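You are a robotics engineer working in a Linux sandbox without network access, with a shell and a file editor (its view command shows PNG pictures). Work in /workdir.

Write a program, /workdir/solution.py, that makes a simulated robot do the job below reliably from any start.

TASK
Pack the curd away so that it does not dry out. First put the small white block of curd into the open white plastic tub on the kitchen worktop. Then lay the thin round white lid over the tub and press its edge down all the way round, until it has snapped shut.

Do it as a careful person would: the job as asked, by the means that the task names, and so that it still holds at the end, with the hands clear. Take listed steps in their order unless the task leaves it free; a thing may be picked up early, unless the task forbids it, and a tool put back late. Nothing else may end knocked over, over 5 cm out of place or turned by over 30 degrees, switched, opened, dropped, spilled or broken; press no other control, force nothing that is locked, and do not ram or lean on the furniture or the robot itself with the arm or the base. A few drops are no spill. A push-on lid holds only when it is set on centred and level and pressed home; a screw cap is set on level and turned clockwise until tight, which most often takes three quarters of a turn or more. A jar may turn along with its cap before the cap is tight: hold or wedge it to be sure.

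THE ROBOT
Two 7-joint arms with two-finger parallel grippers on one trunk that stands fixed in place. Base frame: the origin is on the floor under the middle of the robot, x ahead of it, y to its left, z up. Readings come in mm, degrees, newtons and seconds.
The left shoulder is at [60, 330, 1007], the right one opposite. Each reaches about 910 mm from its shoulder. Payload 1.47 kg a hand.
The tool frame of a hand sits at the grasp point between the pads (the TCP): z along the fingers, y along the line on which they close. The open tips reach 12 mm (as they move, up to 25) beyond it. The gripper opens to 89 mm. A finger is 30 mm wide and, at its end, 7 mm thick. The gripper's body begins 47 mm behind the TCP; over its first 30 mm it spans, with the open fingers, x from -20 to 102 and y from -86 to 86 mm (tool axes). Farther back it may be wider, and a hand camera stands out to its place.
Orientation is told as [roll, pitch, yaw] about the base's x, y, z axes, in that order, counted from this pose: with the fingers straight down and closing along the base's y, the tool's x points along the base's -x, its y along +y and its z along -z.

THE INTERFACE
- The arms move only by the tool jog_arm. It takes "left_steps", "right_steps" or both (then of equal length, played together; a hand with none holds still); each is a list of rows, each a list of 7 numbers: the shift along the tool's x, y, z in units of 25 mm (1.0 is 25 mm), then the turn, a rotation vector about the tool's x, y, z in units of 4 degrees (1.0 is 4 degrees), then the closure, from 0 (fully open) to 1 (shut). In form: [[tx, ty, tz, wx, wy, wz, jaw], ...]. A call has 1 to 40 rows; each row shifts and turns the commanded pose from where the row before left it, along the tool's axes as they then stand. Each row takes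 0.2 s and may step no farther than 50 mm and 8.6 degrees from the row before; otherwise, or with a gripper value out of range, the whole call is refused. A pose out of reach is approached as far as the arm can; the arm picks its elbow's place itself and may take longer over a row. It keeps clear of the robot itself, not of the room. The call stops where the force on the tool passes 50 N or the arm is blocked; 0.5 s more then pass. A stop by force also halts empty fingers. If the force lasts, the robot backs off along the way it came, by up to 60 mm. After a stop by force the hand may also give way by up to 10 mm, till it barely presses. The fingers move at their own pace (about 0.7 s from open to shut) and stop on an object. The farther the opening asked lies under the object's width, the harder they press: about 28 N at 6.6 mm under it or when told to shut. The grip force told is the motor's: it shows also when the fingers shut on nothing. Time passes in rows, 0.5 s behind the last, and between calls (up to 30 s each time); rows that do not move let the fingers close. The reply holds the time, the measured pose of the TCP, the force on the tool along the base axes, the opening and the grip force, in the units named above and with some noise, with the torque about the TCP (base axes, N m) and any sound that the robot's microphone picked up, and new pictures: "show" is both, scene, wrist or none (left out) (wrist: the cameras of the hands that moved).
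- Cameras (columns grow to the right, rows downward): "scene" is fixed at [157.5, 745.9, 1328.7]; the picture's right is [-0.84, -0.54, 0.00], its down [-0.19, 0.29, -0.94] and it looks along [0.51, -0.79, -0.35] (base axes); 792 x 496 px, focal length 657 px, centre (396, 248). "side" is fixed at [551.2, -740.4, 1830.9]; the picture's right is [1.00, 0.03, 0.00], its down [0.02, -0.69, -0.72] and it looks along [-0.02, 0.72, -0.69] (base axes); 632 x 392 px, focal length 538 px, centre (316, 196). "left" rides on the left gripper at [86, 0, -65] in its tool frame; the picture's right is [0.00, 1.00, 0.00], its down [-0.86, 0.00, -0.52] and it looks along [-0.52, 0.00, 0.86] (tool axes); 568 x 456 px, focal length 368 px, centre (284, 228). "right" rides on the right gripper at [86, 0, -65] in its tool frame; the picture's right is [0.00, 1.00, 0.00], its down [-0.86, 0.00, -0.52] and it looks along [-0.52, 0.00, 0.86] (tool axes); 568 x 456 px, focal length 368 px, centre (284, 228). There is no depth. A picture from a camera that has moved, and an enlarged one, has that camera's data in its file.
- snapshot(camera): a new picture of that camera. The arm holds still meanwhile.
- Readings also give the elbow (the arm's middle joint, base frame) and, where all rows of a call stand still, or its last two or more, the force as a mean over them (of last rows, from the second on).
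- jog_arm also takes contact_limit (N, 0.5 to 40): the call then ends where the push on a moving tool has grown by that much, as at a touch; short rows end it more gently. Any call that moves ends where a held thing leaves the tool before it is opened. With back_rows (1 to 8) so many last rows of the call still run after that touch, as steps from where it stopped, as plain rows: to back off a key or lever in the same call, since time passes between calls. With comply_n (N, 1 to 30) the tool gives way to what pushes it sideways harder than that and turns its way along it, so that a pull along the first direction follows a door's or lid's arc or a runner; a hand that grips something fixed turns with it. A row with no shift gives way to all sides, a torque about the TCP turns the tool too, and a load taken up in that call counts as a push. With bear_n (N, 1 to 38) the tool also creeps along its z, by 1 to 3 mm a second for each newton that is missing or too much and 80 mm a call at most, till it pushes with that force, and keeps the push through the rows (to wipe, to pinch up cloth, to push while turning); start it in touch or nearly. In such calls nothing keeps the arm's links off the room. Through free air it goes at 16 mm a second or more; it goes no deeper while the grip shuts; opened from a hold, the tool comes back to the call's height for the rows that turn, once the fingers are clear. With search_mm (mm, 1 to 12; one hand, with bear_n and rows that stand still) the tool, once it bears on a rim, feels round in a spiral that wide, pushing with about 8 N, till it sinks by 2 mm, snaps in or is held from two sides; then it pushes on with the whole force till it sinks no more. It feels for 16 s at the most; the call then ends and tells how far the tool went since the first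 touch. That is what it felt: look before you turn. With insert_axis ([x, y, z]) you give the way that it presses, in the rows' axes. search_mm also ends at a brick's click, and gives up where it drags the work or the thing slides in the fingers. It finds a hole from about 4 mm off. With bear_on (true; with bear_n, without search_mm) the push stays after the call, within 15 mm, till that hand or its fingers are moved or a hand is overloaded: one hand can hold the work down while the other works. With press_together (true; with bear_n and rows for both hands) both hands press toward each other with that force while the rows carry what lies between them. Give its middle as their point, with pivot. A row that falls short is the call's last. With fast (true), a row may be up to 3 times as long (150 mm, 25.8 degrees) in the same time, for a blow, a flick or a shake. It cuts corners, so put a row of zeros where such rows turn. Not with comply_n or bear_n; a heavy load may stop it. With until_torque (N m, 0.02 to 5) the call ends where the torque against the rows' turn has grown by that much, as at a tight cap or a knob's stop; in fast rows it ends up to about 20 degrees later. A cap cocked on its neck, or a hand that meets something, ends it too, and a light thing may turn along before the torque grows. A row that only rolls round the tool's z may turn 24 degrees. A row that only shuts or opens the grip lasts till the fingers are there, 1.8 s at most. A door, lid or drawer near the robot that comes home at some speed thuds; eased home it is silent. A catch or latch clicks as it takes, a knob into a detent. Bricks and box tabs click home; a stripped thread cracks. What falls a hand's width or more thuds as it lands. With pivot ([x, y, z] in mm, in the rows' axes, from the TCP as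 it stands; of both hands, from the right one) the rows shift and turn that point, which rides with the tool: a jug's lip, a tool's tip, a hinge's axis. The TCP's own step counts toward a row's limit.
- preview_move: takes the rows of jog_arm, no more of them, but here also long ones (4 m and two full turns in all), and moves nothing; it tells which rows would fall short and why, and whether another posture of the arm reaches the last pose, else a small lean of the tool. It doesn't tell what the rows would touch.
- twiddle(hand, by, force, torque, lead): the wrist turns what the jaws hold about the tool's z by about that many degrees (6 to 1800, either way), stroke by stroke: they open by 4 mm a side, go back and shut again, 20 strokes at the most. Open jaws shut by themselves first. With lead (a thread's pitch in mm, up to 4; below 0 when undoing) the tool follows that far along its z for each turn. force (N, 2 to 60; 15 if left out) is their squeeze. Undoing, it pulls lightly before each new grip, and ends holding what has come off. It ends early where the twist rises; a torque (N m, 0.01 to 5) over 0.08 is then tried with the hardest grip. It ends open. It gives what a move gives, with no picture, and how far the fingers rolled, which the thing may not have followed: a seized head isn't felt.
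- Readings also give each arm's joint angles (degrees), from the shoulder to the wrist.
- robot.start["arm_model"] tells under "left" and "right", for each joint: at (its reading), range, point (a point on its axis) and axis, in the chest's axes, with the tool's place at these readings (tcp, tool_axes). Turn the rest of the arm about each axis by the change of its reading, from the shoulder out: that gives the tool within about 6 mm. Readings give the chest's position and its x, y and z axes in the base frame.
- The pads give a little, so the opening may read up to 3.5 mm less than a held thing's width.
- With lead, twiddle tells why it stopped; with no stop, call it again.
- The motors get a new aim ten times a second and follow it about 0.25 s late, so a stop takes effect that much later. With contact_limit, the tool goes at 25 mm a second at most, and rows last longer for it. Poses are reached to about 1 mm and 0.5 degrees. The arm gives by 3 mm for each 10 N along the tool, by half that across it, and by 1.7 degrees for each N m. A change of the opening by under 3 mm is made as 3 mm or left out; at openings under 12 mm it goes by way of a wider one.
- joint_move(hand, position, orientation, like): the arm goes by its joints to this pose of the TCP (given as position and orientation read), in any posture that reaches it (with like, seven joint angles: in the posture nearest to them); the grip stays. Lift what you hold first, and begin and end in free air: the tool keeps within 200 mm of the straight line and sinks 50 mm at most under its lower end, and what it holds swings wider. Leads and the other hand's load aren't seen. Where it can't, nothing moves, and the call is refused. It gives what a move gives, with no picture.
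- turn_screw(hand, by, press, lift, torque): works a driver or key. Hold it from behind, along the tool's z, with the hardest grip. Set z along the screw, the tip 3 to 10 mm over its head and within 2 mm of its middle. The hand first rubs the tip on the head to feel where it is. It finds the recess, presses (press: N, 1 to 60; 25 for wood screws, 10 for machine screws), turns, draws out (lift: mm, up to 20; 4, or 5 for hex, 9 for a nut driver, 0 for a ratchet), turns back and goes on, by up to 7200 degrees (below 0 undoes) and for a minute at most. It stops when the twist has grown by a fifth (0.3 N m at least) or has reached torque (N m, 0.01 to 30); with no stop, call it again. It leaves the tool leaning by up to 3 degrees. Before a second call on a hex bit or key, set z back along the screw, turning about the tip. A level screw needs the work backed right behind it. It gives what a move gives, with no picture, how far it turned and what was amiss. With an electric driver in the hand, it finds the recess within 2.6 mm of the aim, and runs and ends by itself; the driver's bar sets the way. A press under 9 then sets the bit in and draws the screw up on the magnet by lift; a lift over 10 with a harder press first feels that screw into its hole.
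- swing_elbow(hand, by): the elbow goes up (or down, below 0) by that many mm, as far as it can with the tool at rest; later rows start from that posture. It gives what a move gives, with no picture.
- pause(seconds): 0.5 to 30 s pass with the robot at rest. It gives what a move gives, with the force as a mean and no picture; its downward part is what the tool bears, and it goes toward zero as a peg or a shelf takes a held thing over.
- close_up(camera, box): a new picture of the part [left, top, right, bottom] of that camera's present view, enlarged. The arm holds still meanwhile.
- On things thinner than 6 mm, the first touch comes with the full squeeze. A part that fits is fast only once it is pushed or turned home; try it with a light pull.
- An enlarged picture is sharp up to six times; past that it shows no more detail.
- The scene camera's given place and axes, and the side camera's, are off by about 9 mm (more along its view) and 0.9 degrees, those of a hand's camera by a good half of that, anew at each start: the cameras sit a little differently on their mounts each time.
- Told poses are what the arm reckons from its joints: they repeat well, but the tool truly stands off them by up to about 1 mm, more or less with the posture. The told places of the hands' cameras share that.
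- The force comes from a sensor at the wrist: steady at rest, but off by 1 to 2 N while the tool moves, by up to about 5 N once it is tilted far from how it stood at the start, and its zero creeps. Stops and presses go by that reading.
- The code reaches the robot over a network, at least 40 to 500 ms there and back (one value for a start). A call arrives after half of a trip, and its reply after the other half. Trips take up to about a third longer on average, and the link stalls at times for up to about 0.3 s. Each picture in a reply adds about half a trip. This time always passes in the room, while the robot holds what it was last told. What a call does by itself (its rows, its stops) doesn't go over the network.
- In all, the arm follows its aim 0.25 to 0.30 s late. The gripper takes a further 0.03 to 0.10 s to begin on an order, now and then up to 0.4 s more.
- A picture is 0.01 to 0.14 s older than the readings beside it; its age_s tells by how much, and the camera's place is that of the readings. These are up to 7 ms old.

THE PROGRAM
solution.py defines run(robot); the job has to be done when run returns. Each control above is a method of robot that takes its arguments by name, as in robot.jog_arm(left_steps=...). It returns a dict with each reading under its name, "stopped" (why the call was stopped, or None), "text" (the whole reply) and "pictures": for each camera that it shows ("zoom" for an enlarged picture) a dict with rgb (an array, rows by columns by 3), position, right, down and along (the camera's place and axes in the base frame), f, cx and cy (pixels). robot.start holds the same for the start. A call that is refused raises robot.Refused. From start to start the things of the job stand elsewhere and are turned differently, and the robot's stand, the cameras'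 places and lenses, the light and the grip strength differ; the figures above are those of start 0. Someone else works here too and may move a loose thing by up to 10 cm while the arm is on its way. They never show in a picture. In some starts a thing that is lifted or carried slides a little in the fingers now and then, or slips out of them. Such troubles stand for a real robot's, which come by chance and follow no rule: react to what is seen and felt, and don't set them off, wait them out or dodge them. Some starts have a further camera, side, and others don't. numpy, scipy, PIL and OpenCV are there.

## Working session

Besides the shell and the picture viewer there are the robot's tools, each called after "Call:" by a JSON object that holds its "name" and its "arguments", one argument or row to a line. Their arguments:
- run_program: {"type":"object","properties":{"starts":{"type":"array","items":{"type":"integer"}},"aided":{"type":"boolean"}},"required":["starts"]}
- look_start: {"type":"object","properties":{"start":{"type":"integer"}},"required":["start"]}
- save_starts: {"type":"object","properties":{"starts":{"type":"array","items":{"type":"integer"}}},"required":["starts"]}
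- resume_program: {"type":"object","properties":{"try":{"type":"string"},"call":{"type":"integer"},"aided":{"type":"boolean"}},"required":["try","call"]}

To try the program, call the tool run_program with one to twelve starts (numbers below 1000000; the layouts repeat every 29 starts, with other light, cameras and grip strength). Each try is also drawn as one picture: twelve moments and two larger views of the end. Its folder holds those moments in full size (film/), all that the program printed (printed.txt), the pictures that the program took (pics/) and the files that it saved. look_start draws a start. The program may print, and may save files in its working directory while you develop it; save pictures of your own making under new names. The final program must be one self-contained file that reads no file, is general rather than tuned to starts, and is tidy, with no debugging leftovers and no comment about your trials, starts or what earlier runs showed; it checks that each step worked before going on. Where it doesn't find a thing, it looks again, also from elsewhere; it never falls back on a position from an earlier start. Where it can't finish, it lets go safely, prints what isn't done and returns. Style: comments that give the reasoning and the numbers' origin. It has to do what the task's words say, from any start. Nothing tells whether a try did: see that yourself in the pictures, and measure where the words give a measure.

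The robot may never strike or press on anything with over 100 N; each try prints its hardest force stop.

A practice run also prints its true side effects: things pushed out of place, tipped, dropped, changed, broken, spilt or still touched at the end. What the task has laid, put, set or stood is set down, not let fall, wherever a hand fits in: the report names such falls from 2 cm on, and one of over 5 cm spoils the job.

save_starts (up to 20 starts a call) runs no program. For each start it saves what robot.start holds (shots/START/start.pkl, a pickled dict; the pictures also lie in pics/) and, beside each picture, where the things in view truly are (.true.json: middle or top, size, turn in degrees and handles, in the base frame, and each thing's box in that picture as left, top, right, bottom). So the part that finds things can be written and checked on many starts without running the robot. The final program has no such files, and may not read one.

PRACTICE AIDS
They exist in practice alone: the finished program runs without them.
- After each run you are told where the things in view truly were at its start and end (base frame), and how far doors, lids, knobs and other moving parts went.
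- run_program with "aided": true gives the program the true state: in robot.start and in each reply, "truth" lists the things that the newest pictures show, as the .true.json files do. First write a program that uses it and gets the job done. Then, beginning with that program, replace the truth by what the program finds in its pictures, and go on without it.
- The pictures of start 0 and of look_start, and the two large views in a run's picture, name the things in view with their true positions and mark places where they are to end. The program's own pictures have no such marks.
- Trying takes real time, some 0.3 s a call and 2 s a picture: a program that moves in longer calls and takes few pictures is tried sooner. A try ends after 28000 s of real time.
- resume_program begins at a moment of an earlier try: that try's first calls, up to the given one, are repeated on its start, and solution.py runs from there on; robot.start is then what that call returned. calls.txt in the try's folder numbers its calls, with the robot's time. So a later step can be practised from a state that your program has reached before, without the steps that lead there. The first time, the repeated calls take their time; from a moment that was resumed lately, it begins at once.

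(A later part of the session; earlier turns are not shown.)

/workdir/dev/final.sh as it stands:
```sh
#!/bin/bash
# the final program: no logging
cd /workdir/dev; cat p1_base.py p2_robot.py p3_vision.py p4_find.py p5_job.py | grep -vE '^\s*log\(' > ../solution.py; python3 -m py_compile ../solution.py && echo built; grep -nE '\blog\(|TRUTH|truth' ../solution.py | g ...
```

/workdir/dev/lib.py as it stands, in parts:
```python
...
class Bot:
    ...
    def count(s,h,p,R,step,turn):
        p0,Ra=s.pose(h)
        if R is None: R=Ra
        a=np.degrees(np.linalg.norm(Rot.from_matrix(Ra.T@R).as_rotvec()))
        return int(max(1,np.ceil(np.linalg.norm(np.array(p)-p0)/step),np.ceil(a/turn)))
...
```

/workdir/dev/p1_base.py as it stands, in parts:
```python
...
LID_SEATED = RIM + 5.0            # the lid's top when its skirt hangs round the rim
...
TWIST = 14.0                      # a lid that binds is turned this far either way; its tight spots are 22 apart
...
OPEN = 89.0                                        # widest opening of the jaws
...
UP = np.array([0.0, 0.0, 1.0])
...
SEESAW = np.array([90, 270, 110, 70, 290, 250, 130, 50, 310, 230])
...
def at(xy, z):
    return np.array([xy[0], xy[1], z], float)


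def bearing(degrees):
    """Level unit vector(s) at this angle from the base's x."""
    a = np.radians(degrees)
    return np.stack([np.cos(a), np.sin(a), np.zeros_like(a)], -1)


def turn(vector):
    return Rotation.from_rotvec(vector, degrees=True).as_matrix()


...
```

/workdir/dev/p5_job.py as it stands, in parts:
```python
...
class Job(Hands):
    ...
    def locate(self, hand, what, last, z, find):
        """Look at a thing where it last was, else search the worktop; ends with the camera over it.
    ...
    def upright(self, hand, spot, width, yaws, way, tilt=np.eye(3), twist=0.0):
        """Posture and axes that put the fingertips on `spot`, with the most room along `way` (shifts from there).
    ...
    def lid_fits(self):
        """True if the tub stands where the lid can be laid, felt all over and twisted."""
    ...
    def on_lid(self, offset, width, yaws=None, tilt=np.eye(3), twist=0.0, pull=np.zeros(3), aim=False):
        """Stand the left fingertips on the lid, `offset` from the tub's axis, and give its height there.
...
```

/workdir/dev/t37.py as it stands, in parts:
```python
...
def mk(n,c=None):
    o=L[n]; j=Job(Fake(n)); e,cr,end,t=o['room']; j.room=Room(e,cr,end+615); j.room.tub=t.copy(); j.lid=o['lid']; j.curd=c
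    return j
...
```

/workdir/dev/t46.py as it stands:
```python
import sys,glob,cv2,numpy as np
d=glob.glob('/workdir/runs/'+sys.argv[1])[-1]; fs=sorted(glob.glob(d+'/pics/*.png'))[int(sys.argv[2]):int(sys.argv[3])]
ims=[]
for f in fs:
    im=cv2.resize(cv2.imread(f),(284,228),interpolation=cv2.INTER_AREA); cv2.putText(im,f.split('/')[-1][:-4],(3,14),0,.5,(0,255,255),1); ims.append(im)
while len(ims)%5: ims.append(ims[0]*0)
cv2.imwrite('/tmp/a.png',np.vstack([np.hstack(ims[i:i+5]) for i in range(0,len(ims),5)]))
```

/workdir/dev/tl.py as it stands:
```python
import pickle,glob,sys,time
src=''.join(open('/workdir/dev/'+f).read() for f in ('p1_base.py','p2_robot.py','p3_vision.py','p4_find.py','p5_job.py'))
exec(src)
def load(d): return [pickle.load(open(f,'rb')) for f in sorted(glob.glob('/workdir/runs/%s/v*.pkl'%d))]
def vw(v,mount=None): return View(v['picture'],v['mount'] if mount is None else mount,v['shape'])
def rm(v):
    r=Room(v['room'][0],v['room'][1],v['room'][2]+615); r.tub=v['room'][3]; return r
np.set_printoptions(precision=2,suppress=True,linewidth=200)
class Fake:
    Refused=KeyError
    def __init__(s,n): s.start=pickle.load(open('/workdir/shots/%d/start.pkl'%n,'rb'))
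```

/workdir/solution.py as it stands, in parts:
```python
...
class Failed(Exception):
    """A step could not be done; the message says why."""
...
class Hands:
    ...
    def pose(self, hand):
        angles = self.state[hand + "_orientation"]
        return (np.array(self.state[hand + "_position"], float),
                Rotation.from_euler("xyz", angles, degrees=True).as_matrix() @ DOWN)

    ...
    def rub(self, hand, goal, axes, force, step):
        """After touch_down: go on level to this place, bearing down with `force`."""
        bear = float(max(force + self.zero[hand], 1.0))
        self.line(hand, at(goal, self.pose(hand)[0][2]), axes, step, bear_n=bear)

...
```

```bash
cd /workdir/dev; sed -n 1,30p t37.py; cat > t51.py <<'E'
# seating coverage per layout and low direction: t51.py part
from t37 import *
for n in range(29):
    if n%2!=int(sys.argv[1]): continue
    j=mk(n); j.curd=None; j.home=j.berth=j.room.tub.copy(); row=''
    fits=j.lid_fits()
    for low in range(0,360,15):
        off=bearing(low)*2; tilt=turn(2.5*bearing(low+90))
        try:
            q,ax=j.upright('left',at(j.room.tub,LID_SEATED)+off/2,OPEN,low+SEESAW,[70*UP,-8*UP,-off],tilt,TWIST); row+='.'
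        except OutOfReach: row+='X'
    print(n,j.room.tub.round(),'in %.0f'%(j.room.tub[0]-j.room.edge),'fits' if fits else 'NOFIT',row,flush=True)
E
(python3 t51.py 0 > /tmp/o0 2>&1 & python3 t51.py 1 > /tmp/o1 2>&1; wait); cat /tmp/o0 /tmp/o1 | sort -n
```

```text
# planner coverage for moved curds: t37.py part
from tl import *
import tl
tl.log=lambda *a:None
L=pickle.load(open('LAY.pkl','rb'))
def mk(n,c=None):
    o=L[n]; j=Job(Fake(n)); e,cr,end,t=o['room']; j.room=Room(e,cr,end+615); j.room.tub=t.copy(); j.lid=o['lid']; j.curd=c
    return j
def samples():
    rng=np.random.default_rng(1); S=[]
    for n in range(29):
        j=mk(n); k=0
        while k<14:
            c=L[n]['curd'][:2]+rng.uniform(50,100)*bearing(rng.uniform(0,360))[:2]
            if j.room.clearance(np.array([[*c,850,0]]),tub=False,worktop=False)<30 or distance(c,j.room.tub)<102 or c[0]-j.room.edge<45: continue
            S.append((n,c,rng.uniform(0,90))); k+=1
    return S
if __name__=='__main__':
    R=[]
    for i,(n,c,yaw) in enumerate(samples()):
        if i%2!=int(sys.argv[1]): continue
        j=mk(n,c); t=time.time(); ch=j.choose_grasp(yaw); how='direct'; info=None
        if ch is None:
            sl=[]; j.slide_tub=lambda by: sl.append(by)
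            try: j.make_way(yaw); how='tub%.0f'%np.linalg.norm(sl[0])
            except Failed: how='NONE'
        else:
            ax=ch[1][3]; info=(ch[0],round(np.degrees(np.arccos(min(-ax[2,2],1)))),round(((np.degrees(np.arctan2(ax[1,1],ax[0,1]))-yaw+45)%90)-45))
        R.append((i,n,c,yaw,how,info,time.time()-t)); pickle.dump(R,open('P%s.pkl'%sys.argv[1],'wb'))
0 [629.  73.] in 104 fits ........................
1 [644.  -8.] in 120 fits ........................
2 [643.  54.] in 118 fits ........................
3 [653. 119.] in 78 fits ........................
4 [604. 158.] in 82 fits ........................
5 [578.  32.] in 53 fits ........................
6 [686. 127.] in 162 fits ........................
7 [618.  53.] in 94 fits ........................
8 [663. 101.] in 139 fits ........................
9 [606.  74.] in 80 fits ........................
10 [743. -58.] in 170 fits ......................X.
11 [598.  22.] in 73 fits ........................
12 [671. 127.] in 146 fits ........................
13 [658. 116.] in 132 fits ........................
14 [620. -29.] in 97 fits ........................
15 [637.  80.] in 112 fits ........................
16 [702.  23.] in 127 fits ........................
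17 [674.  37.] in 150 fits ........................
18 [609. 155.] in 86 fits ........................
19 [669. 157.] in 145 fits ........................
20 [820. 148.] in 246 NOFIT .......................X
21 [638.  43.] in 114 fits ........................
22 [674.  25.] in 149 fits ........................
23 [642. 161.] in 117 fits ........................
24 [715.  16.] in 189 fits ........................
25 [730.  38.] in 156 fits ........................
26 [641. 143.] in 118 fits ........................
27 [666. 146.] in 93 fits ........................
28 [661. 204.] in 136 fits ........................
```

```bash
cd /workdir/dev; grep -n "def calibrate" -A18 p5_job.py p4_find.py | cut -c1-150; grep -n "def seat_lid" -A36 p5_job.py | cut -c1-150; cat > t52.py <<'E'
from t37 import *
rng=np.random.default_rng(int(sys.argv[1]))
for n in (10,10,10,20,25,24):
    j=mk(n); j.curd=None; j.room.tub=j.room.tub+rng.uniform(-9,9,2); row=''
    for low in range(0,360,6):
        off=bearing(low)*rng.uniform(1,5); tilt=turn(2.5*bearing(low+90)); c='X'
        for k,askew in enumerate((0,10,30,-30)):
            try:
                j.upright('left',at(j.room.tub,LID_SEATED)+off/2,OPEN,low+askew+SEESAW,[70*UP,-8*UP,-off],tilt,TWIST); c='.123'[k]; break
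            except OutOfReach: pass
        row+=c
    print(n,j.room.tub.round(),row,flush=True)
E
(python3 t52.py 0 > /tmp/o0 2>&1 & python3 t52.py 1 > /tmp/o1 2>&1; wait); cat /tmp/o0 /tmp/o1 | sort -n
```

```text
p5_job.py:52:    def calibrate(self, hand, locate, radius, z):
p5_job.py-53-        """Fit the camera's mount to four views of one circle; again if the thing moved between them."""
p5_job.py-54-        for _ in range(3):
p5_job.py-55-            rings = [locate(hand)]
p5_job.py-56-            centre = at(rings[0].centre, z)
p5_job.py-57-            for swing, slant in ((-50, 8), (50, 8), (0, 22)):
p5_job.py-58-                rings.append(find_ring(self.look(hand, centre, 280.0, swing, slant), radius, z, centre, 25))
p5_job.py-59-            if min(ring.share for ring in rings) > 0.6:
p5_job.py-60-                mount, misfit = fit_mount(rings)
p5_job.py-61-                if misfit < 0.9:
p5_job.py-62-                    self.mount[hand] = mount
p5_job.py-63-                    return
p5_job.py-64-        raise Failed(f"the {hand} camera's views do not agree")
p5_job.py-65-
p5_job.py-66-    def locate(self, hand, what, last, z, find):
p5_job.py-67-        """Look at a thing where it last was, else search the worktop; ends with the camera over it.
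p5_job.py-68-
p5_job.py-69-        `find(view)` gives the thing's place and a description of it, or None.
p5_job.py-70-        """
632:    def seat_lid(self, lid):
633-        """One try at making the lid's skirt drop all round the rim. True if it has.
634-
635-        The skirt has under 1 mm of play and binds at some turns. Until it drops, it hangs outside
636-        the rim on one side and lies on it, 5 mm higher, on the other. With a fingertip on either side,
637-        the lid is drawn toward the middle and twisted to and fro, so lightly that the tub stays behind.
638-        """
639-        off = at(lid - self.room.tub, 0)
640-        balked, self.balked = self.balked, False
641-        if np.linalg.norm(off) < 4:    # too little for the camera to tell the side: feel for it
642-            # A touch is good to 1 mm. A cocked lid stands 3 mm higher in the middle, and its sides differ by 3 to 5.
643-            if not balked and self.lid_height(np.zeros(3)) < LID_SEATED + 1.2:
644-                return True
645-            ways = bearing(np.arange(0, 360, 90.0))
646-            off = -np.array([self.lid_height(48 * way) for way in ways]) @ ways
647-            if self.snapped or not balked and np.linalg.norm(off) < 1.5:
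648-                return True
649-            off /= np.linalg.norm(off) + 1e-6
650-        low, length = np.degrees(np.arctan2(off[1], off[0])), np.linalg.norm(off)
651-        tilt = turn(2.5 * bearing(low + 90))    # keeps the low side of the skirt 3 mm under the rim
652-        with self.on_lid(off / 2, OPEN, low + SEESAW, tilt, TWIST, -off):
653-            axis, (position, axes), force = at(self.room.tub, 0), self.pose("left"), next(self.seating_forces)
654-            for pull, angle in ((0.0, 0.0), (1.0, TWIST), (3.0, -TWIST), (4.0, 0.0)):
655-                spin = turn(UP * angle)
656-                goal = axis + spin @ (position - axis) - (length + pull) * bearing(low)
657-                self.rub("left", goal, spin @ axes, force, step=0.7)
658-        return False
659-
660-    def draw_tub(self):
661-        """Slide the covered tub to its berth under both open fingertips; at 5 N, the lid takes it along."""
662-        pull = at(self.berth - self.room.tub, 0)
663-        try:
664-            with self.on_lid(np.zeros(3), OPEN, pull=pull):
665-                position, axes = self.pose("left")
666-                self.rub("left", position + pull, axes, 5.0, step=3.0)
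667-        except OutOfReach as failed:    # it can still be shut where it stands
668-            print(f"The tub stays {distance(self.room.tub, self.home):.0f} mm from where it stood: {failed}.")
10 [736. -57.] .......................................................11...
10 [739. -63.] ......................................................211...
10 [742. -60.] ......................................................211...
10 [743. -50.] ......................................................211...
10 [745. -62.] ......................................................221...
10 [746. -54.] ......................................................221...
20 [818. 155.] 2211.....................................................322
20 [829. 143.] ............................1...........................2221
24 [709.  14.] ............................................................
24 [713.  17.] ............................................................
25 [722.  44.] ............................................................
25 [735.  41.] ............................................................
```

```bash
cd /workdir/dev; python3 - <<'E'
p='p5_job.py'
s=open(p).read()
a='''        for _ in range(3):
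            rings = [locate(hand)]
'''
b='''        for limit in (0.9, 2.0, 2.0):    # views mostly agree to 0.3 mm; the arm's own error of 1 mm may part them by 2
            rings = [locate(hand)]
'''
assert a in s; s=s.replace(a,b)
assert s.count('if misfit < 0.9:')==1; s=s.replace('if misfit < 0.9:','if misfit < limit:')
a=s[s.index('        with self.on_lid(off / 2, OPEN, low + SEESAW'):s.index('    def draw_tub')]
b='''        for line in low + np.array([0, 10, 30, -30]):    # where the hand does not fit, the fingers stand more askew
            with contextlib.suppress(OutOfReach), self.on_lid(off / 2, OPEN, line + SEESAW, tilt, TWIST, -off):
                axis, (position, axes), force = at(self.room.tub, 0), self.pose("left"), next(self.seating_forces)
                for pull, angle in ((0.0, 0.0), (1.0, TWIST), (3.0, -TWIST), (4.0, 0.0)):
                    spin = turn(UP * angle)
                    goal = axis + spin @ (position - axis) - (length + pull) * bearing(low)
                    self.rub("left", goal, spin @ axes, force, step=0.7)
                return False
        raise Failed("the hand does not fit on the lid")

'''
s=s.replace(a,b)
open(p,'w').write(s)
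E
./final.sh; awk 'length>120' ../solution.py; diff final_c.py.txt ../solution.py; cd ..; python3 dev/t46.py '093_start3073' 14 64; python3 -c "
import cv2; im=cv2.imread('/tmp/a.png'); cv2.imwrite('/tmp/a.png',cv2.resize(im,None,fx=.6,fy=.6,interpolation=cv2.INTER_AREA))"
```

```text
built
926c926
<         for _ in range(3):
---
>         for limit in (0.9, 2.0, 2.0):    # views mostly agree to 0.3 mm; the arm's own error of 1 mm may part them by 2
933c933
<                 if misfit < 0.9:
---
>                 if misfit < limit:
1515,1521c1515,1523
<         with self.on_lid(off / 2, OPEN, low + SEESAW, tilt, TWIST, -off):
<             axis, (position, axes), force = at(self.room.tub, 0), self.pose("left"), next(self.seating_forces)
<             for pull, angle in ((0.0, 0.0), (1.0, TWIST), (3.0, -TWIST), (4.0, 0.0)):
<                 spin = turn(UP * angle)
<                 goal = axis + spin @ (position - axis) - (length + pull) * bearing(low)
<                 self.rub("left", goal, spin @ axes, force, step=0.7)
<         return False
---
>         for line in low + np.array([0, 10, 30, -30]):    # where the hand does not fit, the fingers stand more askew
>             with contextlib.suppress(OutOfReach), self.on_lid(off / 2, OPEN, line + SEESAW, tilt, TWIST, -off):
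>                 axis, (position, axes), force = at(self.room.tub, 0), self.pose("left"), next(self.seating_forces)
>                 for pull, angle in ((0.0, 0.0), (1.0, TWIST), (3.0, -TWIST), (4.0, 0.0)):
>                     spin = turn(UP * angle)
>                     goal = axis + spin @ (position - axis) - (length + pull) * bearing(low)
>                     self.rub("left", goal, spin @ axes, force, step=0.7)
>                 return False
>         raise Failed("the hand does not fit on the lid")
```

View /tmp/a.png

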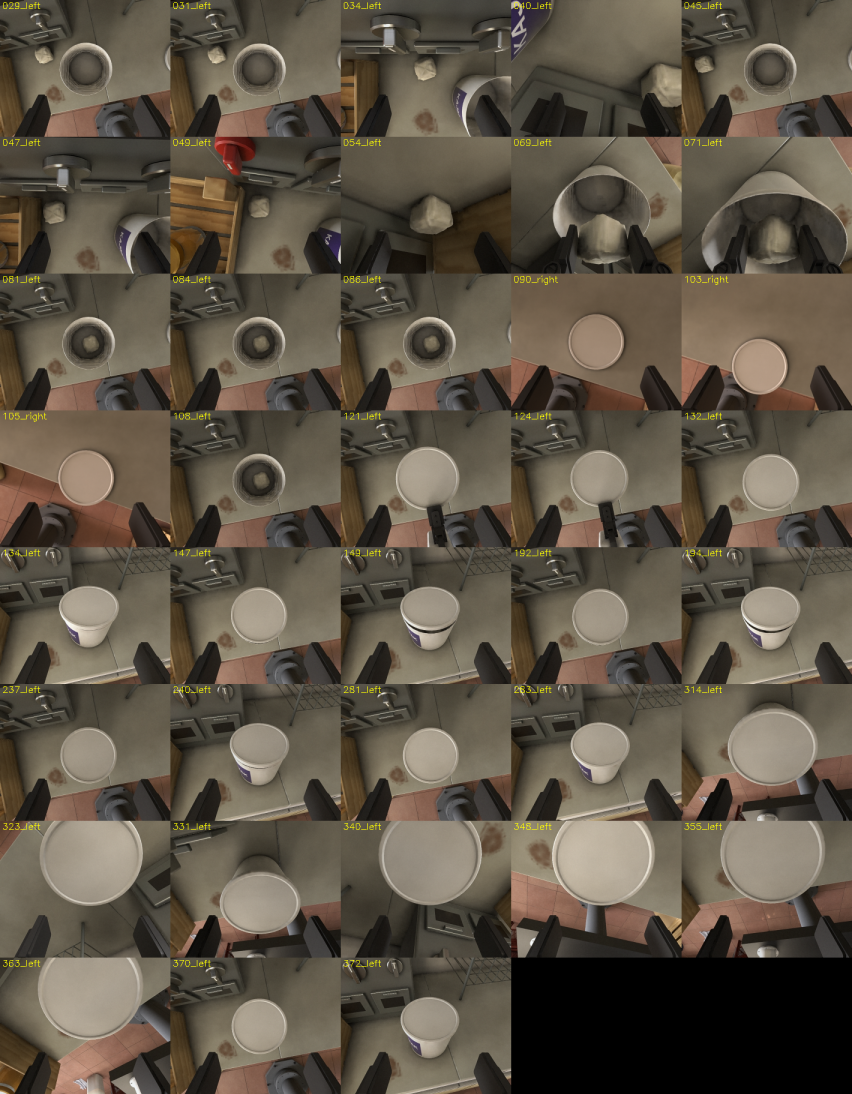

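Call:
{"name": "run_program", "arguments": {
  "starts": [3081,3084]
}}

```text
start 3081: the program ran to its end; ended at 313 s after 174 calls; force stops 0; side effects: none; picture: runs/094_start3081/film.png
truly, at the start (base frame, mm): curd block middle [662.0, 349.0, 850.0], turned -4.0 degrees; cream tub middle [612.0, 57.0, 891.0], turned 46.0 degrees
truly, at the end (base frame, mm): curd block middle [615.0, 50.0, 854.0], turned -4.0 degrees; cream tub middle [615.0, 52.0, 891.0], turned 46.0 degrees; cream tub cap middle [615.0, 52.0, 951.0], turned 179.0 degrees
truly, parts that move: far kitchen drawer slides from 0 (shut) to 343 (open) mm: 0 at the start, 0 to 0 on the way, 0 at the end; stereo tuning knob turns from 0 (shut) to 270 (open) degrees: 0 at the start, 0 to 0 on the way, 0 at the end; stereo volume knob turns from 0 (shut) to 240 (open) degrees: 0 at the start, 0 to 0 on the way, 0 at the end; far cassette flap turns from 0 (shut) to 38 (open) degrees: -0 at the start, -0 to -0 on the way, -0 at the end; stereo power knob turns from 0 (shut) to 70 (open) degrees: 0 at the start, 0 to 0 on the way, 0 at the end; near cassette flap turns from 0 (shut) to 38 (open) degrees: -0 at the start, -0 to -0 on the way, -0 at the end; middle kitchen drawer slides from 0 (shut) to 343 (open) mm: 0 at the start, 0 to 0 on the way, 0 at the end
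The curd is in the tub; the lid has snapped shut and is pressed down all the way round.

start 3084: the program ran to its end; ended at 413 s after 228 calls; force stops 0; side effects: none; picture: runs/094_start3084/film.png
truly, at the start (base frame, mm): curd block middle [734.0, 174.0, 850.0], turned -174.0 degrees; cheese tub top [747.0, -57.0, 834.0], turned 102.0 degrees; cream tub middle [747.0, -57.0, 891.0], turned 102.0 degrees; honey jar lid middle [660.0, 391.0, 936.0], turned -120.0 degrees; low crate middle [685.0, 481.0, 915.0], turned -90.0 degrees; honey jar middle [660.0, 391.0, 883.0], turned -120.0 degrees
truly, at the end (base frame, mm): curd block middle [766.0, -80.0, 854.0], turned -128.0 degrees; cheese tub top [745.0, -61.0, 834.0], turned 104.0 degrees; cream tub middle [745.0, -61.0, 891.0], turned 104.0 degrees; honey jar lid middle [660.0, 391.0, 936.0], turned -120.0 degrees; low crate middle [685.0, 481.0, 915.0], turned -90.0 degrees; honey jar middle [660.0, 391.0, 883.0], turned -120.0 degrees
truly, parts that move: stereo tuning knob turns from 0 (shut) to 270 (open) degrees: 0 at the start, 0 to 0 on the way, 0 at the end; far cassette flap turns from 0 (shut) to 38 (open) degrees: -0 at the start, -0 to -0 on the way, -0 at the end; stereo volume knob turns from 0 (shut) to 240 (open) degrees: 0 at the start, 0 to 0 on the way, 0 at the end; stereo power knob turns from 0 (shut) to 70 (open) degrees: 0 at the start, 0 to 0 on the way, 0 at the end; near cassette flap turns from 0 (shut) to 38 (open) degrees: -0 at the start, -0 to -0 on the way, -0 at the end; far kitchen drawer slides from 0 (shut) to 343 (open) mm: 0 at the start, 0 to 0 on the way, 0 at the end; middle kitchen drawer slides from 0 (shut) to 343 (open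) mm: 0 at the start, 0 to 0 on the way, 0 at the end; near kitchen drawer slides from 0 (shut) to 343 (open) mm: 0 at the start, 0 to 0 on the way, 0 at the end
Trying again: the curd is no longer where it was.
Trying again: the tub is no longer where it was.
The curd is in the tub; the lid has snapped shut and is pressed down all the way round.
```

```bash
cd /workdir; cp solution.py dev/final_e.py.txt
```

```text
(no output)
```

Call:
{"name": "run_program", "arguments": {
  "starts": [3085,3086,3087,3088,3089,3090,3091,3092,3093,3094,3095,3096]
}}

```text
start 3085: the program ran to its end; ended at 399 s after 201 calls; force stops 0; side effects: none; picture: runs/095_start3085/film.png
truly, at the start (base frame, mm): curd block middle [654.0, 239.0, 850.0], turned 59.0 degrees; cream tub middle [602.0, 22.0, 891.0], turned -109.0 degrees
truly, at the end (base frame, mm): curd block middle [592.0, -4.0, 854.0], turned -5.0 degrees; cream tub middle [592.0, 26.0, 891.0], turned -116.0 degrees; cream tub cap middle [592.0, 26.0, 951.0], turned -179.0 degrees
truly, parts that move: stereo tuning knob turns from 0 (shut) to 270 (open) degrees: 0 at the start, 0 to 0 on the way, 0 at the end; far kitchen drawer slides from 0 (shut) to 343 (open) mm: 0 at the start, 0 to 0 on the way, 0 at the end; stereo volume knob turns from 0 (shut) to 240 (open) degrees: 0 at the start, 0 to 0 on the way, 0 at the end; stereo power knob turns from 0 (shut) to 70 (open) degrees: 0 at the start, 0 to 0 on the way, 0 at the end; far cassette flap turns from 0 (shut) to 38 (open) degrees: -0 at the start, -0 to -0 on the way, -0 at the end; near cassette flap turns from 0 (shut) to 38 (open) degrees: -0 at the start, -0 to -0 on the way, -0 at the end; middle kitchen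 drawer slides from 0 (shut) to 343 (open) mm: 0 at the start, 0 to 0 on the way, 0 at the end
Trying again: the curd is no longer where it was.
Trying again: what the left hand held slipped out.
The curd is in the tub; the lid has snapped shut and is pressed down all the way round.

start 3086: the program ran to its end; ended at 359 s after 169 calls; force stops 0; side effects: none; picture: runs/095_start3086/film.png
truly, at the start (base frame, mm): curd block middle [585.0, 365.0, 850.0], turned 127.0 degrees; cream tub middle [670.0, 122.0, 891.0], turned 115.0 degrees; cream tub cap middle [630.0, -100.0, 835.0], turned 180.0 degrees
truly, at the end (base frame, mm): curd block middle [677.0, 134.0, 854.0], turned 121.0 degrees; cream tub middle [673.0, 118.0, 891.0], turned 116.0 degrees; cream tub cap middle [673.0, 118.0, 951.0], turned 180.0 degrees
truly, parts that move: far kitchen drawer slides from 0 (shut) to 343 (open) mm: 0 at the start, 0 to 0 on the way, 0 at the end; stereo tuning knob turns from 0 (shut) to 270 (open) degrees: 0 at the start, 0 to 0 on the way, 0 at the end; stereo volume knob turns from 0 (shut) to 240 (open) degrees: 0 at the start, 0 to 0 on the way, 0 at the end; far cassette flap turns from 0 (shut) to 38 (open) degrees: -0 at the start, -0 to -0 on the way, -0 at the end; stereo power knob turns from 0 (shut) to 70 (open) degrees: 0 at the start, 0 to 0 on the way, 0 at the end; near cassette flap turns from 0 (shut) to 38 (open) degrees: -0 at the start, -0 to -0 on the way, -0 at the end; middle kitchen drawer slides from 0 (shut) to 343 (open) mm: 0 at the start, 0 to 0 on the way, 0 at the end; near kitchen drawer slides from 0 (shut) to 343 (open) mm: 0 at the start, 0 to 0 on the way, 0 at the end
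The curd is in the tub; the lid has snapped shut and is pressed down all the way round.

start 3087: the program ran to its end; ended at 356 s after 184 calls; force stops 0; side effects: none; picture: runs/095_start3087/film.png
truly, at the start (base frame, mm): curd block middle [557.0, 356.0, 850.0], turned 105.0 degrees; cream tub middle [656.0, 111.0, 891.0], turned 64.0 degrees
truly, at the end (base frame, mm): curd block middle [660.0, 98.0, 854.0], turned 109.0 degrees; cream tub middle [659.0, 111.0, 891.0], turned 64.0 degrees
truly, parts that move: far kitchen drawer slides from 0 (shut) to 343 (open) mm: 0 at the start, 0 to 0 on the way, 0 at the end; stereo tuning knob turns from 0 (shut) to 270 (open) degrees: 0 at the start, 0 to 0 on the way, 0 at the end; stereo volume knob turns from 0 (shut) to 240 (open) degrees: 0 at the start, 0 to 0 on the way, 0 at the end; far cassette flap turns from 0 (shut) to 38 (open) degrees: -0 at the start, -0 to -0 on the way, -0 at the end; stereo power knob turns from 0 (shut) to 70 (open) degrees: 0 at the start, 0 to 0 on the way, 0 at the end; near cassette flap turns from 0 (shut) to 38 (open) degrees: -0 at the start, -0 to -0 on the way, -0 at the end; middle kitchen drawer slides from 0 (shut) to 343 (open) mm: 0 at the start, 0 to 0 on the way, 0 at the end; near kitchen drawer slides from 0 (shut) to 343 (open) mm: 0 at the start, 0 to 0 on the way, 0 at the end
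The curd is in the tub; the lid has snapped shut and is pressed down all the way round.

start 3088: the program ran to its end; ended at 318 s after 170 calls; force stops 0; side effects: none; picture: runs/095_start3088/film.png
truly, at the start (base frame, mm): curd block middle [628.0, 113.0, 850.0], turned -68.0 degrees; cheese tub top [626.0, -28.0, 834.0], turned -176.0 degrees; cream tub middle [626.0, -28.0, 891.0], turned -176.0 degrees; honey jar lid middle [610.0, 389.0, 936.0], turned -120.0 degrees
truly, at the end (base frame, mm): curd block middle [633.0, -27.0, 854.0], turned -61.0 degrees; cheese tub top [622.0, -30.0, 834.0], turned -179.0 degrees; cream tub middle [622.0, -30.0, 891.0], turned -179.0 degrees; cream tub cap middle [622.0, -29.0, 952.0], turned -180.0 degrees; honey jar lid middle [610.0, 389.0, 936.0], turned -120.0 degrees
truly, parts that move: stereo tuning knob turns from 0 (shut) to 270 (open) degrees: 0 at the start, 0 to 0 on the way, 0 at the end; far cassette flap turns from 0 (shut) to 38 (open) degrees: -0 at the start, -0 to -0 on the way, -0 at the end; stereo volume knob turns from 0 (shut) to 240 (open) degrees: 0 at the start, 0 to 0 on the way, 0 at the end; far kitchen drawer slides from 0 (shut) to 343 (open) mm: 0 at the start, 0 to 0 on the way, 0 at the end; stereo power knob turns from 0 (shut) to 70 (open) degrees: 0 at the start, 0 to 0 on the way, 0 at the end; near cassette flap turns from 0 (shut) to 38 (open) degrees: -0 at the start, -0 to -0 on the way, -0 at the end; middle kitchen drawer slides from 0 (shut) to 343 (open) mm: 0 at the start, 0 to 0 on the way, 0 at the end; near kitchen drawer slides from 0 (shut) to 343 (open) mm: 0 at the start, 0 to 0 on the way, 0 at the end
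The curd is in the tub; the lid has snapped shut and is pressed down all the way round.

start 3089: the program ran to its end; ended at 491 s after 277 calls; force stops 0; side effects: none; picture: runs/095_start3089/film.png
truly, at the start (base frame, mm): curd block middle [791.0, 89.0, 850.0], turned -37.0 degrees; cream tub middle [633.0, 80.0, 891.0], turned -30.0 degrees; stereo tuning knob middle [777.0, 203.0, 1020.0], turned to 0.0 degrees (shut 0.0, open 270.0)
truly, at the end (base frame, mm): curd block middle [631.0, 59.0, 854.0], turned -10.0 degrees; cream tub middle [638.0, 71.0, 891.0], turned -24.0 degrees; cream tub cap middle [638.0, 71.0, 951.0], turned 179.0 degrees; stereo tuning knob middle [777.0, 203.0, 1020.0], turned to 0.0 degrees (shut 0.0, open 270.0)
truly, parts that move: stereo tuning knob turns from 0 (shut) to 270 (open) degrees: 0 at the start, 0 to 0 on the way, 0 at the end; far kitchen drawer slides from 0 (shut) to 343 (open) mm: 0 at the start, 0 to 0 on the way, 0 at the end; stereo volume knob turns from 0 (shut) to 240 (open) degrees: 0 at the start, 0 to 0 on the way, 0 at the end; far cassette flap turns from 0 (shut) to 38 (open) degrees: -0 at the start, -0 to -0 on the way, -0 at the end; stereo power knob turns from 0 (shut) to 70 (open) degrees: 0 at the start, 0 to 0 on the way, 0 at the end; near cassette flap turns from 0 (shut) to 38 (open) degrees: -0 at the start, -0 to -0 on the way, -0 at the end; middle kitchen drawer slides from 0 (shut) to 343 (open) mm: 0 at the start, 0 to 0 on the way, 0 at the end
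Trying again: what the left hand held slipped out.
Trying again: what the left hand held slipped out.
The curd is in the tub; the lid has snapped shut and is pressed down all the way round.

start 3090: the program ran to its end; ended at 453 s after 237 calls; force stops 0; side effects: none; picture: runs/095_start3090/film.png
truly, at the start (base frame, mm): curd block middle [712.0, 261.0, 850.0], turned 171.0 degrees; cream tub middle [701.0, 24.0, 891.0], turned 98.0 degrees; honey jar lid middle [660.0, 533.0, 936.0], turned -120.0 degrees
truly, at the end (base frame, mm): curd block middle [709.0, 30.0, 859.0], turned -9.0 degrees; cream tub middle [695.0, 22.0, 891.0], turned 91.0 degrees; honey jar lid middle [660.0, 533.0, 936.0], turned -120.0 degrees; cream tub cap middle [695.0, 22.0, 951.0], turned 180.0 degrees
truly, parts that move: stereo tuning knob turns from 0 (shut) to 270 (open) degrees: 0 at the start, 0 to 0 on the way, 0 at the end; stereo volume knob turns from 0 (shut) to 240 (open) degrees: 0 at the start, 0 to 0 on the way, 0 at the end; far cassette flap turns from 0 (shut) to 38 (open) degrees: -0 at the start, -0 to -0 on the way, -0 at the end; stereo power knob turns from 0 (shut) to 70 (open) degrees: 0 at the start, 0 to 0 on the way, 0 at the end; near cassette flap turns from 0 (shut) to 38 (open) degrees: -0 at the start, -0 to -0 on the way, -0 at the end; middle kitchen drawer slides from 0 (shut) to 343 (open) mm: 0 at the start, 0 to 0 on the way, 0 at the end; far kitchen drawer slides from 0 (shut) to 343 (open) mm: 0 at the start, 0 to 0 on the way, 0 at the end; near kitchen drawer slides from 0 (shut) to 343 (open) mm: 0 at the start, 0 to 0 on the way, 0 at the end
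Trying again: what the left hand held slipped out.
The curd is in the tub; the lid has snapped shut and is pressed down all the way round.

start 3091: the program ran to its end; ended at 394 s after 212 calls; force stops 0; side effects: none; picture: runs/095_start3091/film.png
truly, at the start (base frame, mm): curd block middle [719.0, 370.0, 850.0], turned -168.0 degrees; cream tub middle [676.0, 33.0, 891.0], turned 80.0 degrees; honey jar lid middle [610.0, 557.0, 936.0], turned -120.0 degrees; honey jar middle [610.0, 557.0, 883.0], turned -120.0 degrees; cream tub cap middle [630.0, -150.0, 835.0], turned 180.0 degrees; low crate middle [635.0, 647.0, 915.0], turned -90.0 degrees
truly, at the end (base frame, mm): curd block middle [671.0, 26.0, 854.0], turned 171.0 degrees; cream tub middle [679.0, 30.0, 891.0], turned 78.0 degrees; honey jar lid middle [610.0, 557.0, 936.0], turned -120.0 degrees; cream tub cap middle [679.0, 30.0, 951.0], turned -174.0 degrees; honey jar middle [610.0, 557.0, 883.0], turned -120.0 degrees; low crate middle [635.0, 647.0, 915.0], turned -90.0 degrees
truly, parts that move: far kitchen drawer slides from 0 (shut) to 343 (open) mm: 0 at the start, 0 to 0 on the way, 0 at the end; stereo tuning knob turns from 0 (shut) to 270 (open) degrees: 0 at the start, 0 to 0 on the way, 0 at the end; stereo volume knob turns from 0 (shut) to 240 (open) degrees: 0 at the start, 0 to 0 on the way, 0 at the end; far cassette flap turns from 0 (shut) to 38 (open) degrees: -0 at the start, -0 to -0 on the way, -0 at the end; stereo power knob turns from 0 (shut) to 70 (open) degrees: 0 at the start, 0 to 0 on the way, 0 at the end; near cassette flap turns from 0 (shut) to 38 (open) degrees: -0 at the start, -0 to -0 on the way, -0 at the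 end; middle kitchen drawer slides from 0 (shut) to 343 (open) mm: 0 at the start, 0 to 0 on the way, 0 at the end; fifth wall cupboard door turns from 0 (shut) to 100 (open) degrees: 0 at the start, 0 to 0 on the way, 0 at the end
The curd is in the tub; the lid has snapped shut and is pressed down all the way round.

start 3092: the program ran to its end; ended at 311 s after 171 calls; force stops 0; side effects: none; picture: runs/095_start3092/film.png
truly, at the start (base frame, mm): curd block middle [740.0, 283.0, 850.0], turned -176.0 degrees; cream tub middle [611.0, 156.0, 891.0], turned -73.0 degrees; cream tub cap middle [630.0, -150.0, 835.0], turned 180.0 degrees
truly, at the end (base frame, mm): curd block middle [614.0, 176.0, 854.0], turned -173.0 degrees; cream tub middle [613.0, 153.0, 891.0], turned -73.0 degrees; cream tub cap middle [613.0, 153.0, 952.0], turned 179.0 degrees
truly, parts that move: far kitchen drawer slides from 0 (shut) to 343 (open) mm: 0 at the start, 0 to 0 on the way, 0 at the end; stereo tuning knob turns from 0 (shut) to 270 (open) degrees: 0 at the start, 0 to 0 on the way, 0 at the end; stereo volume knob turns from 0 (shut) to 240 (open) degrees: 0 at the start, 0 to 0 on the way, 0 at the end; far cassette flap turns from 0 (shut) to 38 (open) degrees: -0 at the start, -0 to -0 on the way, -0 at the end; stereo power knob turns from 0 (shut) to 70 (open) degrees: 0 at the start, 0 to 0 on the way, 0 at the end; near cassette flap turns from 0 (shut) to 38 (open) degrees: -0 at the start, -0 to -0 on the way, -0 at the end; middle kitchen drawer slides from 0 (shut) to 343 (open) mm: 0 at the start, 0 to 0 on the way, 0 at the end
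Trying again: the curd is no longer where it was.
The curd is in the tub; the lid has snapped shut and is pressed down all the way round.

start 3093: the program ran to its end; ended at 411 s after 240 calls; force stops 0; side effects: none; picture: runs/095_start3093/film.png
truly, at the start (base frame, mm): curd block middle [682.0, 324.0, 850.0], turned 53.0 degrees; cheese tub top [669.0, 157.0, 834.0], turned -34.0 degrees; cream tub middle [669.0, 157.0, 891.0], turned -34.0 degrees
truly, at the end (base frame, mm): curd block middle [657.0, 159.0, 854.0], turned 69.0 degrees; cream tub middle [672.0, 154.0, 891.0], turned -34.0 degrees; cream tub cap middle [672.0, 154.0, 951.0], turned -170.0 degrees
truly, parts that move: far kitchen drawer slides from 0 (shut) to 343 (open) mm: 0 at the start, 0 to 0 on the way, 0 at the end; stereo tuning knob turns from 0 (shut) to 270 (open) degrees: 0 at the start, 0 to 0 on the way, 0 at the end; stereo volume knob turns from 0 (shut) to 240 (open) degrees: 0 at the start, 0 to 0 on the way, 0 at the end; stereo power knob turns from 0 (shut) to 70 (open) degrees: 0 at the start, 0 to 0 on the way, 0 at the end; far cassette flap turns from 0 (shut) to 38 (open) degrees: -0 at the start, -0 to -0 on the way, -0 at the end; near cassette flap turns from 0 (shut) to 38 (open) degrees: -0 at the start, -0 to -0 on the way, -0 at the end; middle kitchen drawer slides from 0 (shut) to 343 (open) mm: 0 at the start, 0 to 0 on the way, 0 at the end; near kitchen drawer slides from 0 (shut) to 343 (open) mm: 0 at the start, 0 to 0 on the way, 0 at the end
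Trying again: what the left hand held slipped out.
Trying again: the curd is no longer where it was.
Trying again: what the left hand held slipped out.
The curd is in the tub; the lid has snapped shut and is pressed down all the way round.

start 3094: the program ran to its end; ended at 582 s after 372 calls; force stops 0; side effects: curd on the floor; picture: runs/095_start3094/film.png
truly, at the start (base frame, mm): curd block middle [707.0, 321.0, 850.0], turned 149.0 degrees; cream tub middle [821.0, 145.0, 891.0], turned -117.0 degrees; honey jar lid middle [660.0, 616.0, 936.0], turned -120.0 degrees
truly, at the end (base frame, mm): curd block middle [457.0, -6.0, 19.0], turned 146.0 degrees; cream tub middle [821.0, 145.0, 891.0], turned -117.0 degrees; honey jar lid middle [660.0, 616.0, 936.0], turned -120.0 degrees
truly, parts that move: far kitchen drawer slides from 0 (shut) to 343 (open) mm: 0 at the start, 0 to 0 on the way, 0 at the end; stereo tuning knob turns from 0 (shut) to 270 (open) degrees: 0 at the start, 0 to 0 on the way, 0 at the end; stereo volume knob turns from 0 (shut) to 240 (open) degrees: 0 at the start, 0 to 0 on the way, 0 at the end; far cassette flap turns from 0 (shut) to 38 (open) degrees: -0 at the start, -0 to -0 on the way, -0 at the end; stereo power knob turns from 0 (shut) to 70 (open) degrees: 0 at the start, 0 to 0 on the way, 0 at the end; near cassette flap turns from 0 (shut) to 38 (open) degrees: -0 at the start, -0 to -0 on the way, -0 at the end; middle kitchen drawer slides from 0 (shut) to 343 (open) mm: 0 at the start, 0 to 0 on the way, 0 at the end; fourth wall cupboard door turns from 0 (shut) to 100 (open) degrees: 0 at the start, 0 to 0 on the way, 0 at the end
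Trying again: what the left hand held slipped out.
Trying again: the tub is no longer where it was.
Trying again: what the left hand held slipped out.
Trying again: the curd is not to be found.
Trying again: the curd lies where no hand fits.
Trying again: the curd lies where no hand fits.
Trying again: the curd is not to be found.
Trying again: the curd is not to be found.
Trying again: the curd is not to be found.
Trying again: the curd is not to be found.
Trying again: the curd is not to be found.
Trying again: the curd lies where no hand fits.
Not done: put the curd into the tub; lay the lid on and press it shut. The last trouble: the curd lies where no hand fits.

start 3095: the program ran to its end; ended at 436 s after 204 calls; force stops 0; side effects: none; picture: runs/095_start3095/film.png
truly, at the start (base frame, mm): curd block middle [638.0, 276.0, 850.0], turned -101.0 degrees; cream tub middle [640.0, 50.0, 891.0], turned -76.0 degrees; cream tub cap middle [630.0, -150.0, 835.0], turned 180.0 degrees
truly, at the end (base frame, mm): curd block middle [644.0, 45.0, 854.0], turned -100.0 degrees; cream tub middle [641.0, 45.0, 891.0], turned -78.0 degrees; cream tub cap middle [641.0, 45.0, 952.0], turned 172.0 degrees
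truly, parts that move: stereo tuning knob turns from 0 (shut) to 270 (open) degrees: 0 at the start, 0 to 0 on the way, 0 at the end; far kitchen drawer slides from 0 (shut) to 343 (open) mm: 0 at the start, 0 to 0 on the way, 0 at the end; stereo volume knob turns from 0 (shut) to 240 (open) degrees: 0 at the start, 0 to 0 on the way, 0 at the end; stereo power knob turns from 0 (shut) to 70 (open) degrees: 0 at the start, 0 to 0 on the way, 0 at the end; far cassette flap turns from 0 (shut) to 38 (open) degrees: -0 at the start, -0 to -0 on the way, -0 at the end; near cassette flap turns from 0 (shut) to 38 (open) degrees: -0 at the start, -0 to -0 on the way, -0 at the end; middle kitchen drawer slides from 0 (shut) to 343 (open) mm: 0 at the start, 0 to 0 on the way, 0 at the end; near kitchen drawer slides from 0 (shut) to 343 (open) mm: 0 at the start, 0 to 0 on the way, 0 at the end
The curd is in the tub; the lid has snapped shut and is pressed down all the way round.

start 3096: the program ran to its end; ended at 639 s after 361 calls; force stops 0; side effects: none; picture: runs/095_start3096/film.png
truly, at the start (base frame, mm): curd block middle [604.0, 265.0, 850.0], turned -160.0 degrees; cream tub middle [677.0, 33.0, 891.0], turned 15.0 degrees; stereo tuning knob middle [777.0, 127.0, 1020.0], turned to 0.0 degrees (shut 0.0, open 270.0)
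truly, at the end (base frame, mm): curd block middle [658.0, 13.0, 860.0], turned 40.0 degrees; cream tub middle [688.0, 15.0, 891.0], turned 11.0 degrees; cream tub cap middle [688.0, 15.0, 951.0], turned 163.0 degrees; stereo tuning knob middle [777.0, 127.0, 1020.0], turned to 0.0 degrees (shut 0.0, open 270.0); stereo volume knob middle [777.0, 222.0, 1020.0], turned to 0.0 degrees (shut 0.0, open 240.0)
truly, parts that move: stereo tuning knob turns from 0 (shut) to 270 (open) degrees: 0 at the start, 0 to 0 on the way, 0 at the end; stereo volume knob turns from 0 (shut) to 240 (open) degrees: 0 at the start, 0 to 0 on the way, 0 at the end; stereo power knob turns from 0 (shut) to 70 (open) degrees: 0 at the start, 0 to 0 on the way, 0 at the end; far cassette flap turns from 0 (shut) to 38 (open) degrees: -0 at the start, -0 to -0 on the way, -0 at the end; near cassette flap turns from 0 (shut) to 38 (open) degrees: -0 at the start, -0 to -0 on the way, -0 at the end; middle kitchen drawer slides from 0 (shut) to 343 (open) mm: 0 at the start, 0 to 0 on the way, 0 at the end; far kitchen drawer slides from 0 (shut) to 343 (open) mm: 0 at the start, 0 to 0 on the way, 0 at the end; near kitchen drawer slides from 0 (shut) to 343 (open) mm: 0 at the start, 0 to 0 on the way, 0 at the end
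Trying again: what the left hand held slipped out.
Trying again: what the left hand held slipped out.
Trying again: what the left hand held slipped out.
Trying again: the curd is no longer where it was.
Trying again: the tub is no longer where it was.
Trying again: what the right hand held slipped out.
The curd is in the tub; the lid has snapped shut and is pressed down all the way round.
```

```bash
cd /workdir; awk 'NR<=125{printf "%s:%s:%s ", $1, $2, substr($4,1,3)}' runs/095_start3094/calls.txt | fold -w 200; echo; python3 dev/t46.py '095_start3094' 14 39; ls runs/095_start3094/film
```

```text
1:4.2:joi 2:4.4:sna 3:7.5:joi 4:7.8:sna 5:11.1:joi 6:13.3:joi 7:13.6:sna 8:16.4:joi 9:16.6:sna 10:21.9:joi 11:22.2:sna 12:25.0:joi 13:25.2:sna 14:28.4:joi 15:30.3:joi 16:30.5:sna 17:32.9:joi 18:33.1:s
na 19:35.0:joi 20:35.3:sna 21:37.5:joi 22:37.8:sna 23:41.2:joi 24:41.5:sna 25:43.9:joi 26:44.1:sna 27:46.4:joi 28:46.6:sna 29:47.8:joi 30:48.0:sna 31:49.8:joi 32:50.0:sna 33:51.6:joi 34:51.9:sna 35:53
.8:joi 36:54.1:sna 37:56.3:joi 38:56.6:sna 39:59.3:jog 40:62.6:joi 41:63.9:jog 42:64.2:sna 43:68.7:jog 44:70.2:jog 45:71.8:jog 46:73.0:pau 47:74.3:pau 48:75.5:pau 49:76.9:jog 50:78.1:pau 51:79.3:jog 5
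2:82.2:jog 53:83.5:pau 54:84.7:pau 55:86.0:pau 56:89.3:joi 57:91.0:jog 58:91.3:sna 59:93.6:joi 60:93.8:sna 61:96.2:joi 62:96.5:sna 63:99.0:joi 64:103.2:joi 65:105.1:jog 66:105.4:sna 67:109.9:jog 68:11
1.4:jog 69:113.0:jog 70:114.2:pau 71:115.5:pau 72:116.7:pau 73:118.3:jog 74:119.9:jog 75:121.1:pau 76:122.4:pau 77:123.6:pau 78:126.0:jog 79:128.9:jog 80:134.0:jog 81:135.9:jog 82:136.1:sna 83:139.0:j
og 84:139.3:sna 85:141.6:jog 86:143.6:joi 87:145.7:joi 88:148.9:joi 89:150.2:pau 90:151.4:pau 91:152.7:pau 92:153.9:pau 93:156.2:joi 94:158.0:jog 95:158.2:sna 96:159.8:joi 97:161.9:joi 98:162.1:sna 99
:164.4:joi 100:164.6:sna 101:166.9:joi 102:167.2:sna 103:169.4:joi 104:169.7:sna 105:171.2:joi 106:171.5:sna 107:173.1:joi 108:173.4:sna 109:174.8:joi 110:175.0:sna 111:178.5:joi 112:181.6:joi 113:181
.8:sna 114:184.2:joi 115:185.7:joi 116:185.9:sna 117:187.5:joi 118:187.7:sna 119:190.2:joi 120:190.5:sna 121:192.4:joi 122:192.6:sna 123:195.4:joi 124:195.7:sna 125:198.0:joi 
00_0s.png
01_28s.png
02_52s.png
03_82s.png
04_110s.png
05_142s.png
06_190s.png
07_246s.png
08_321s.png
09_396s.png
10_489s.png
11_582s.png
```

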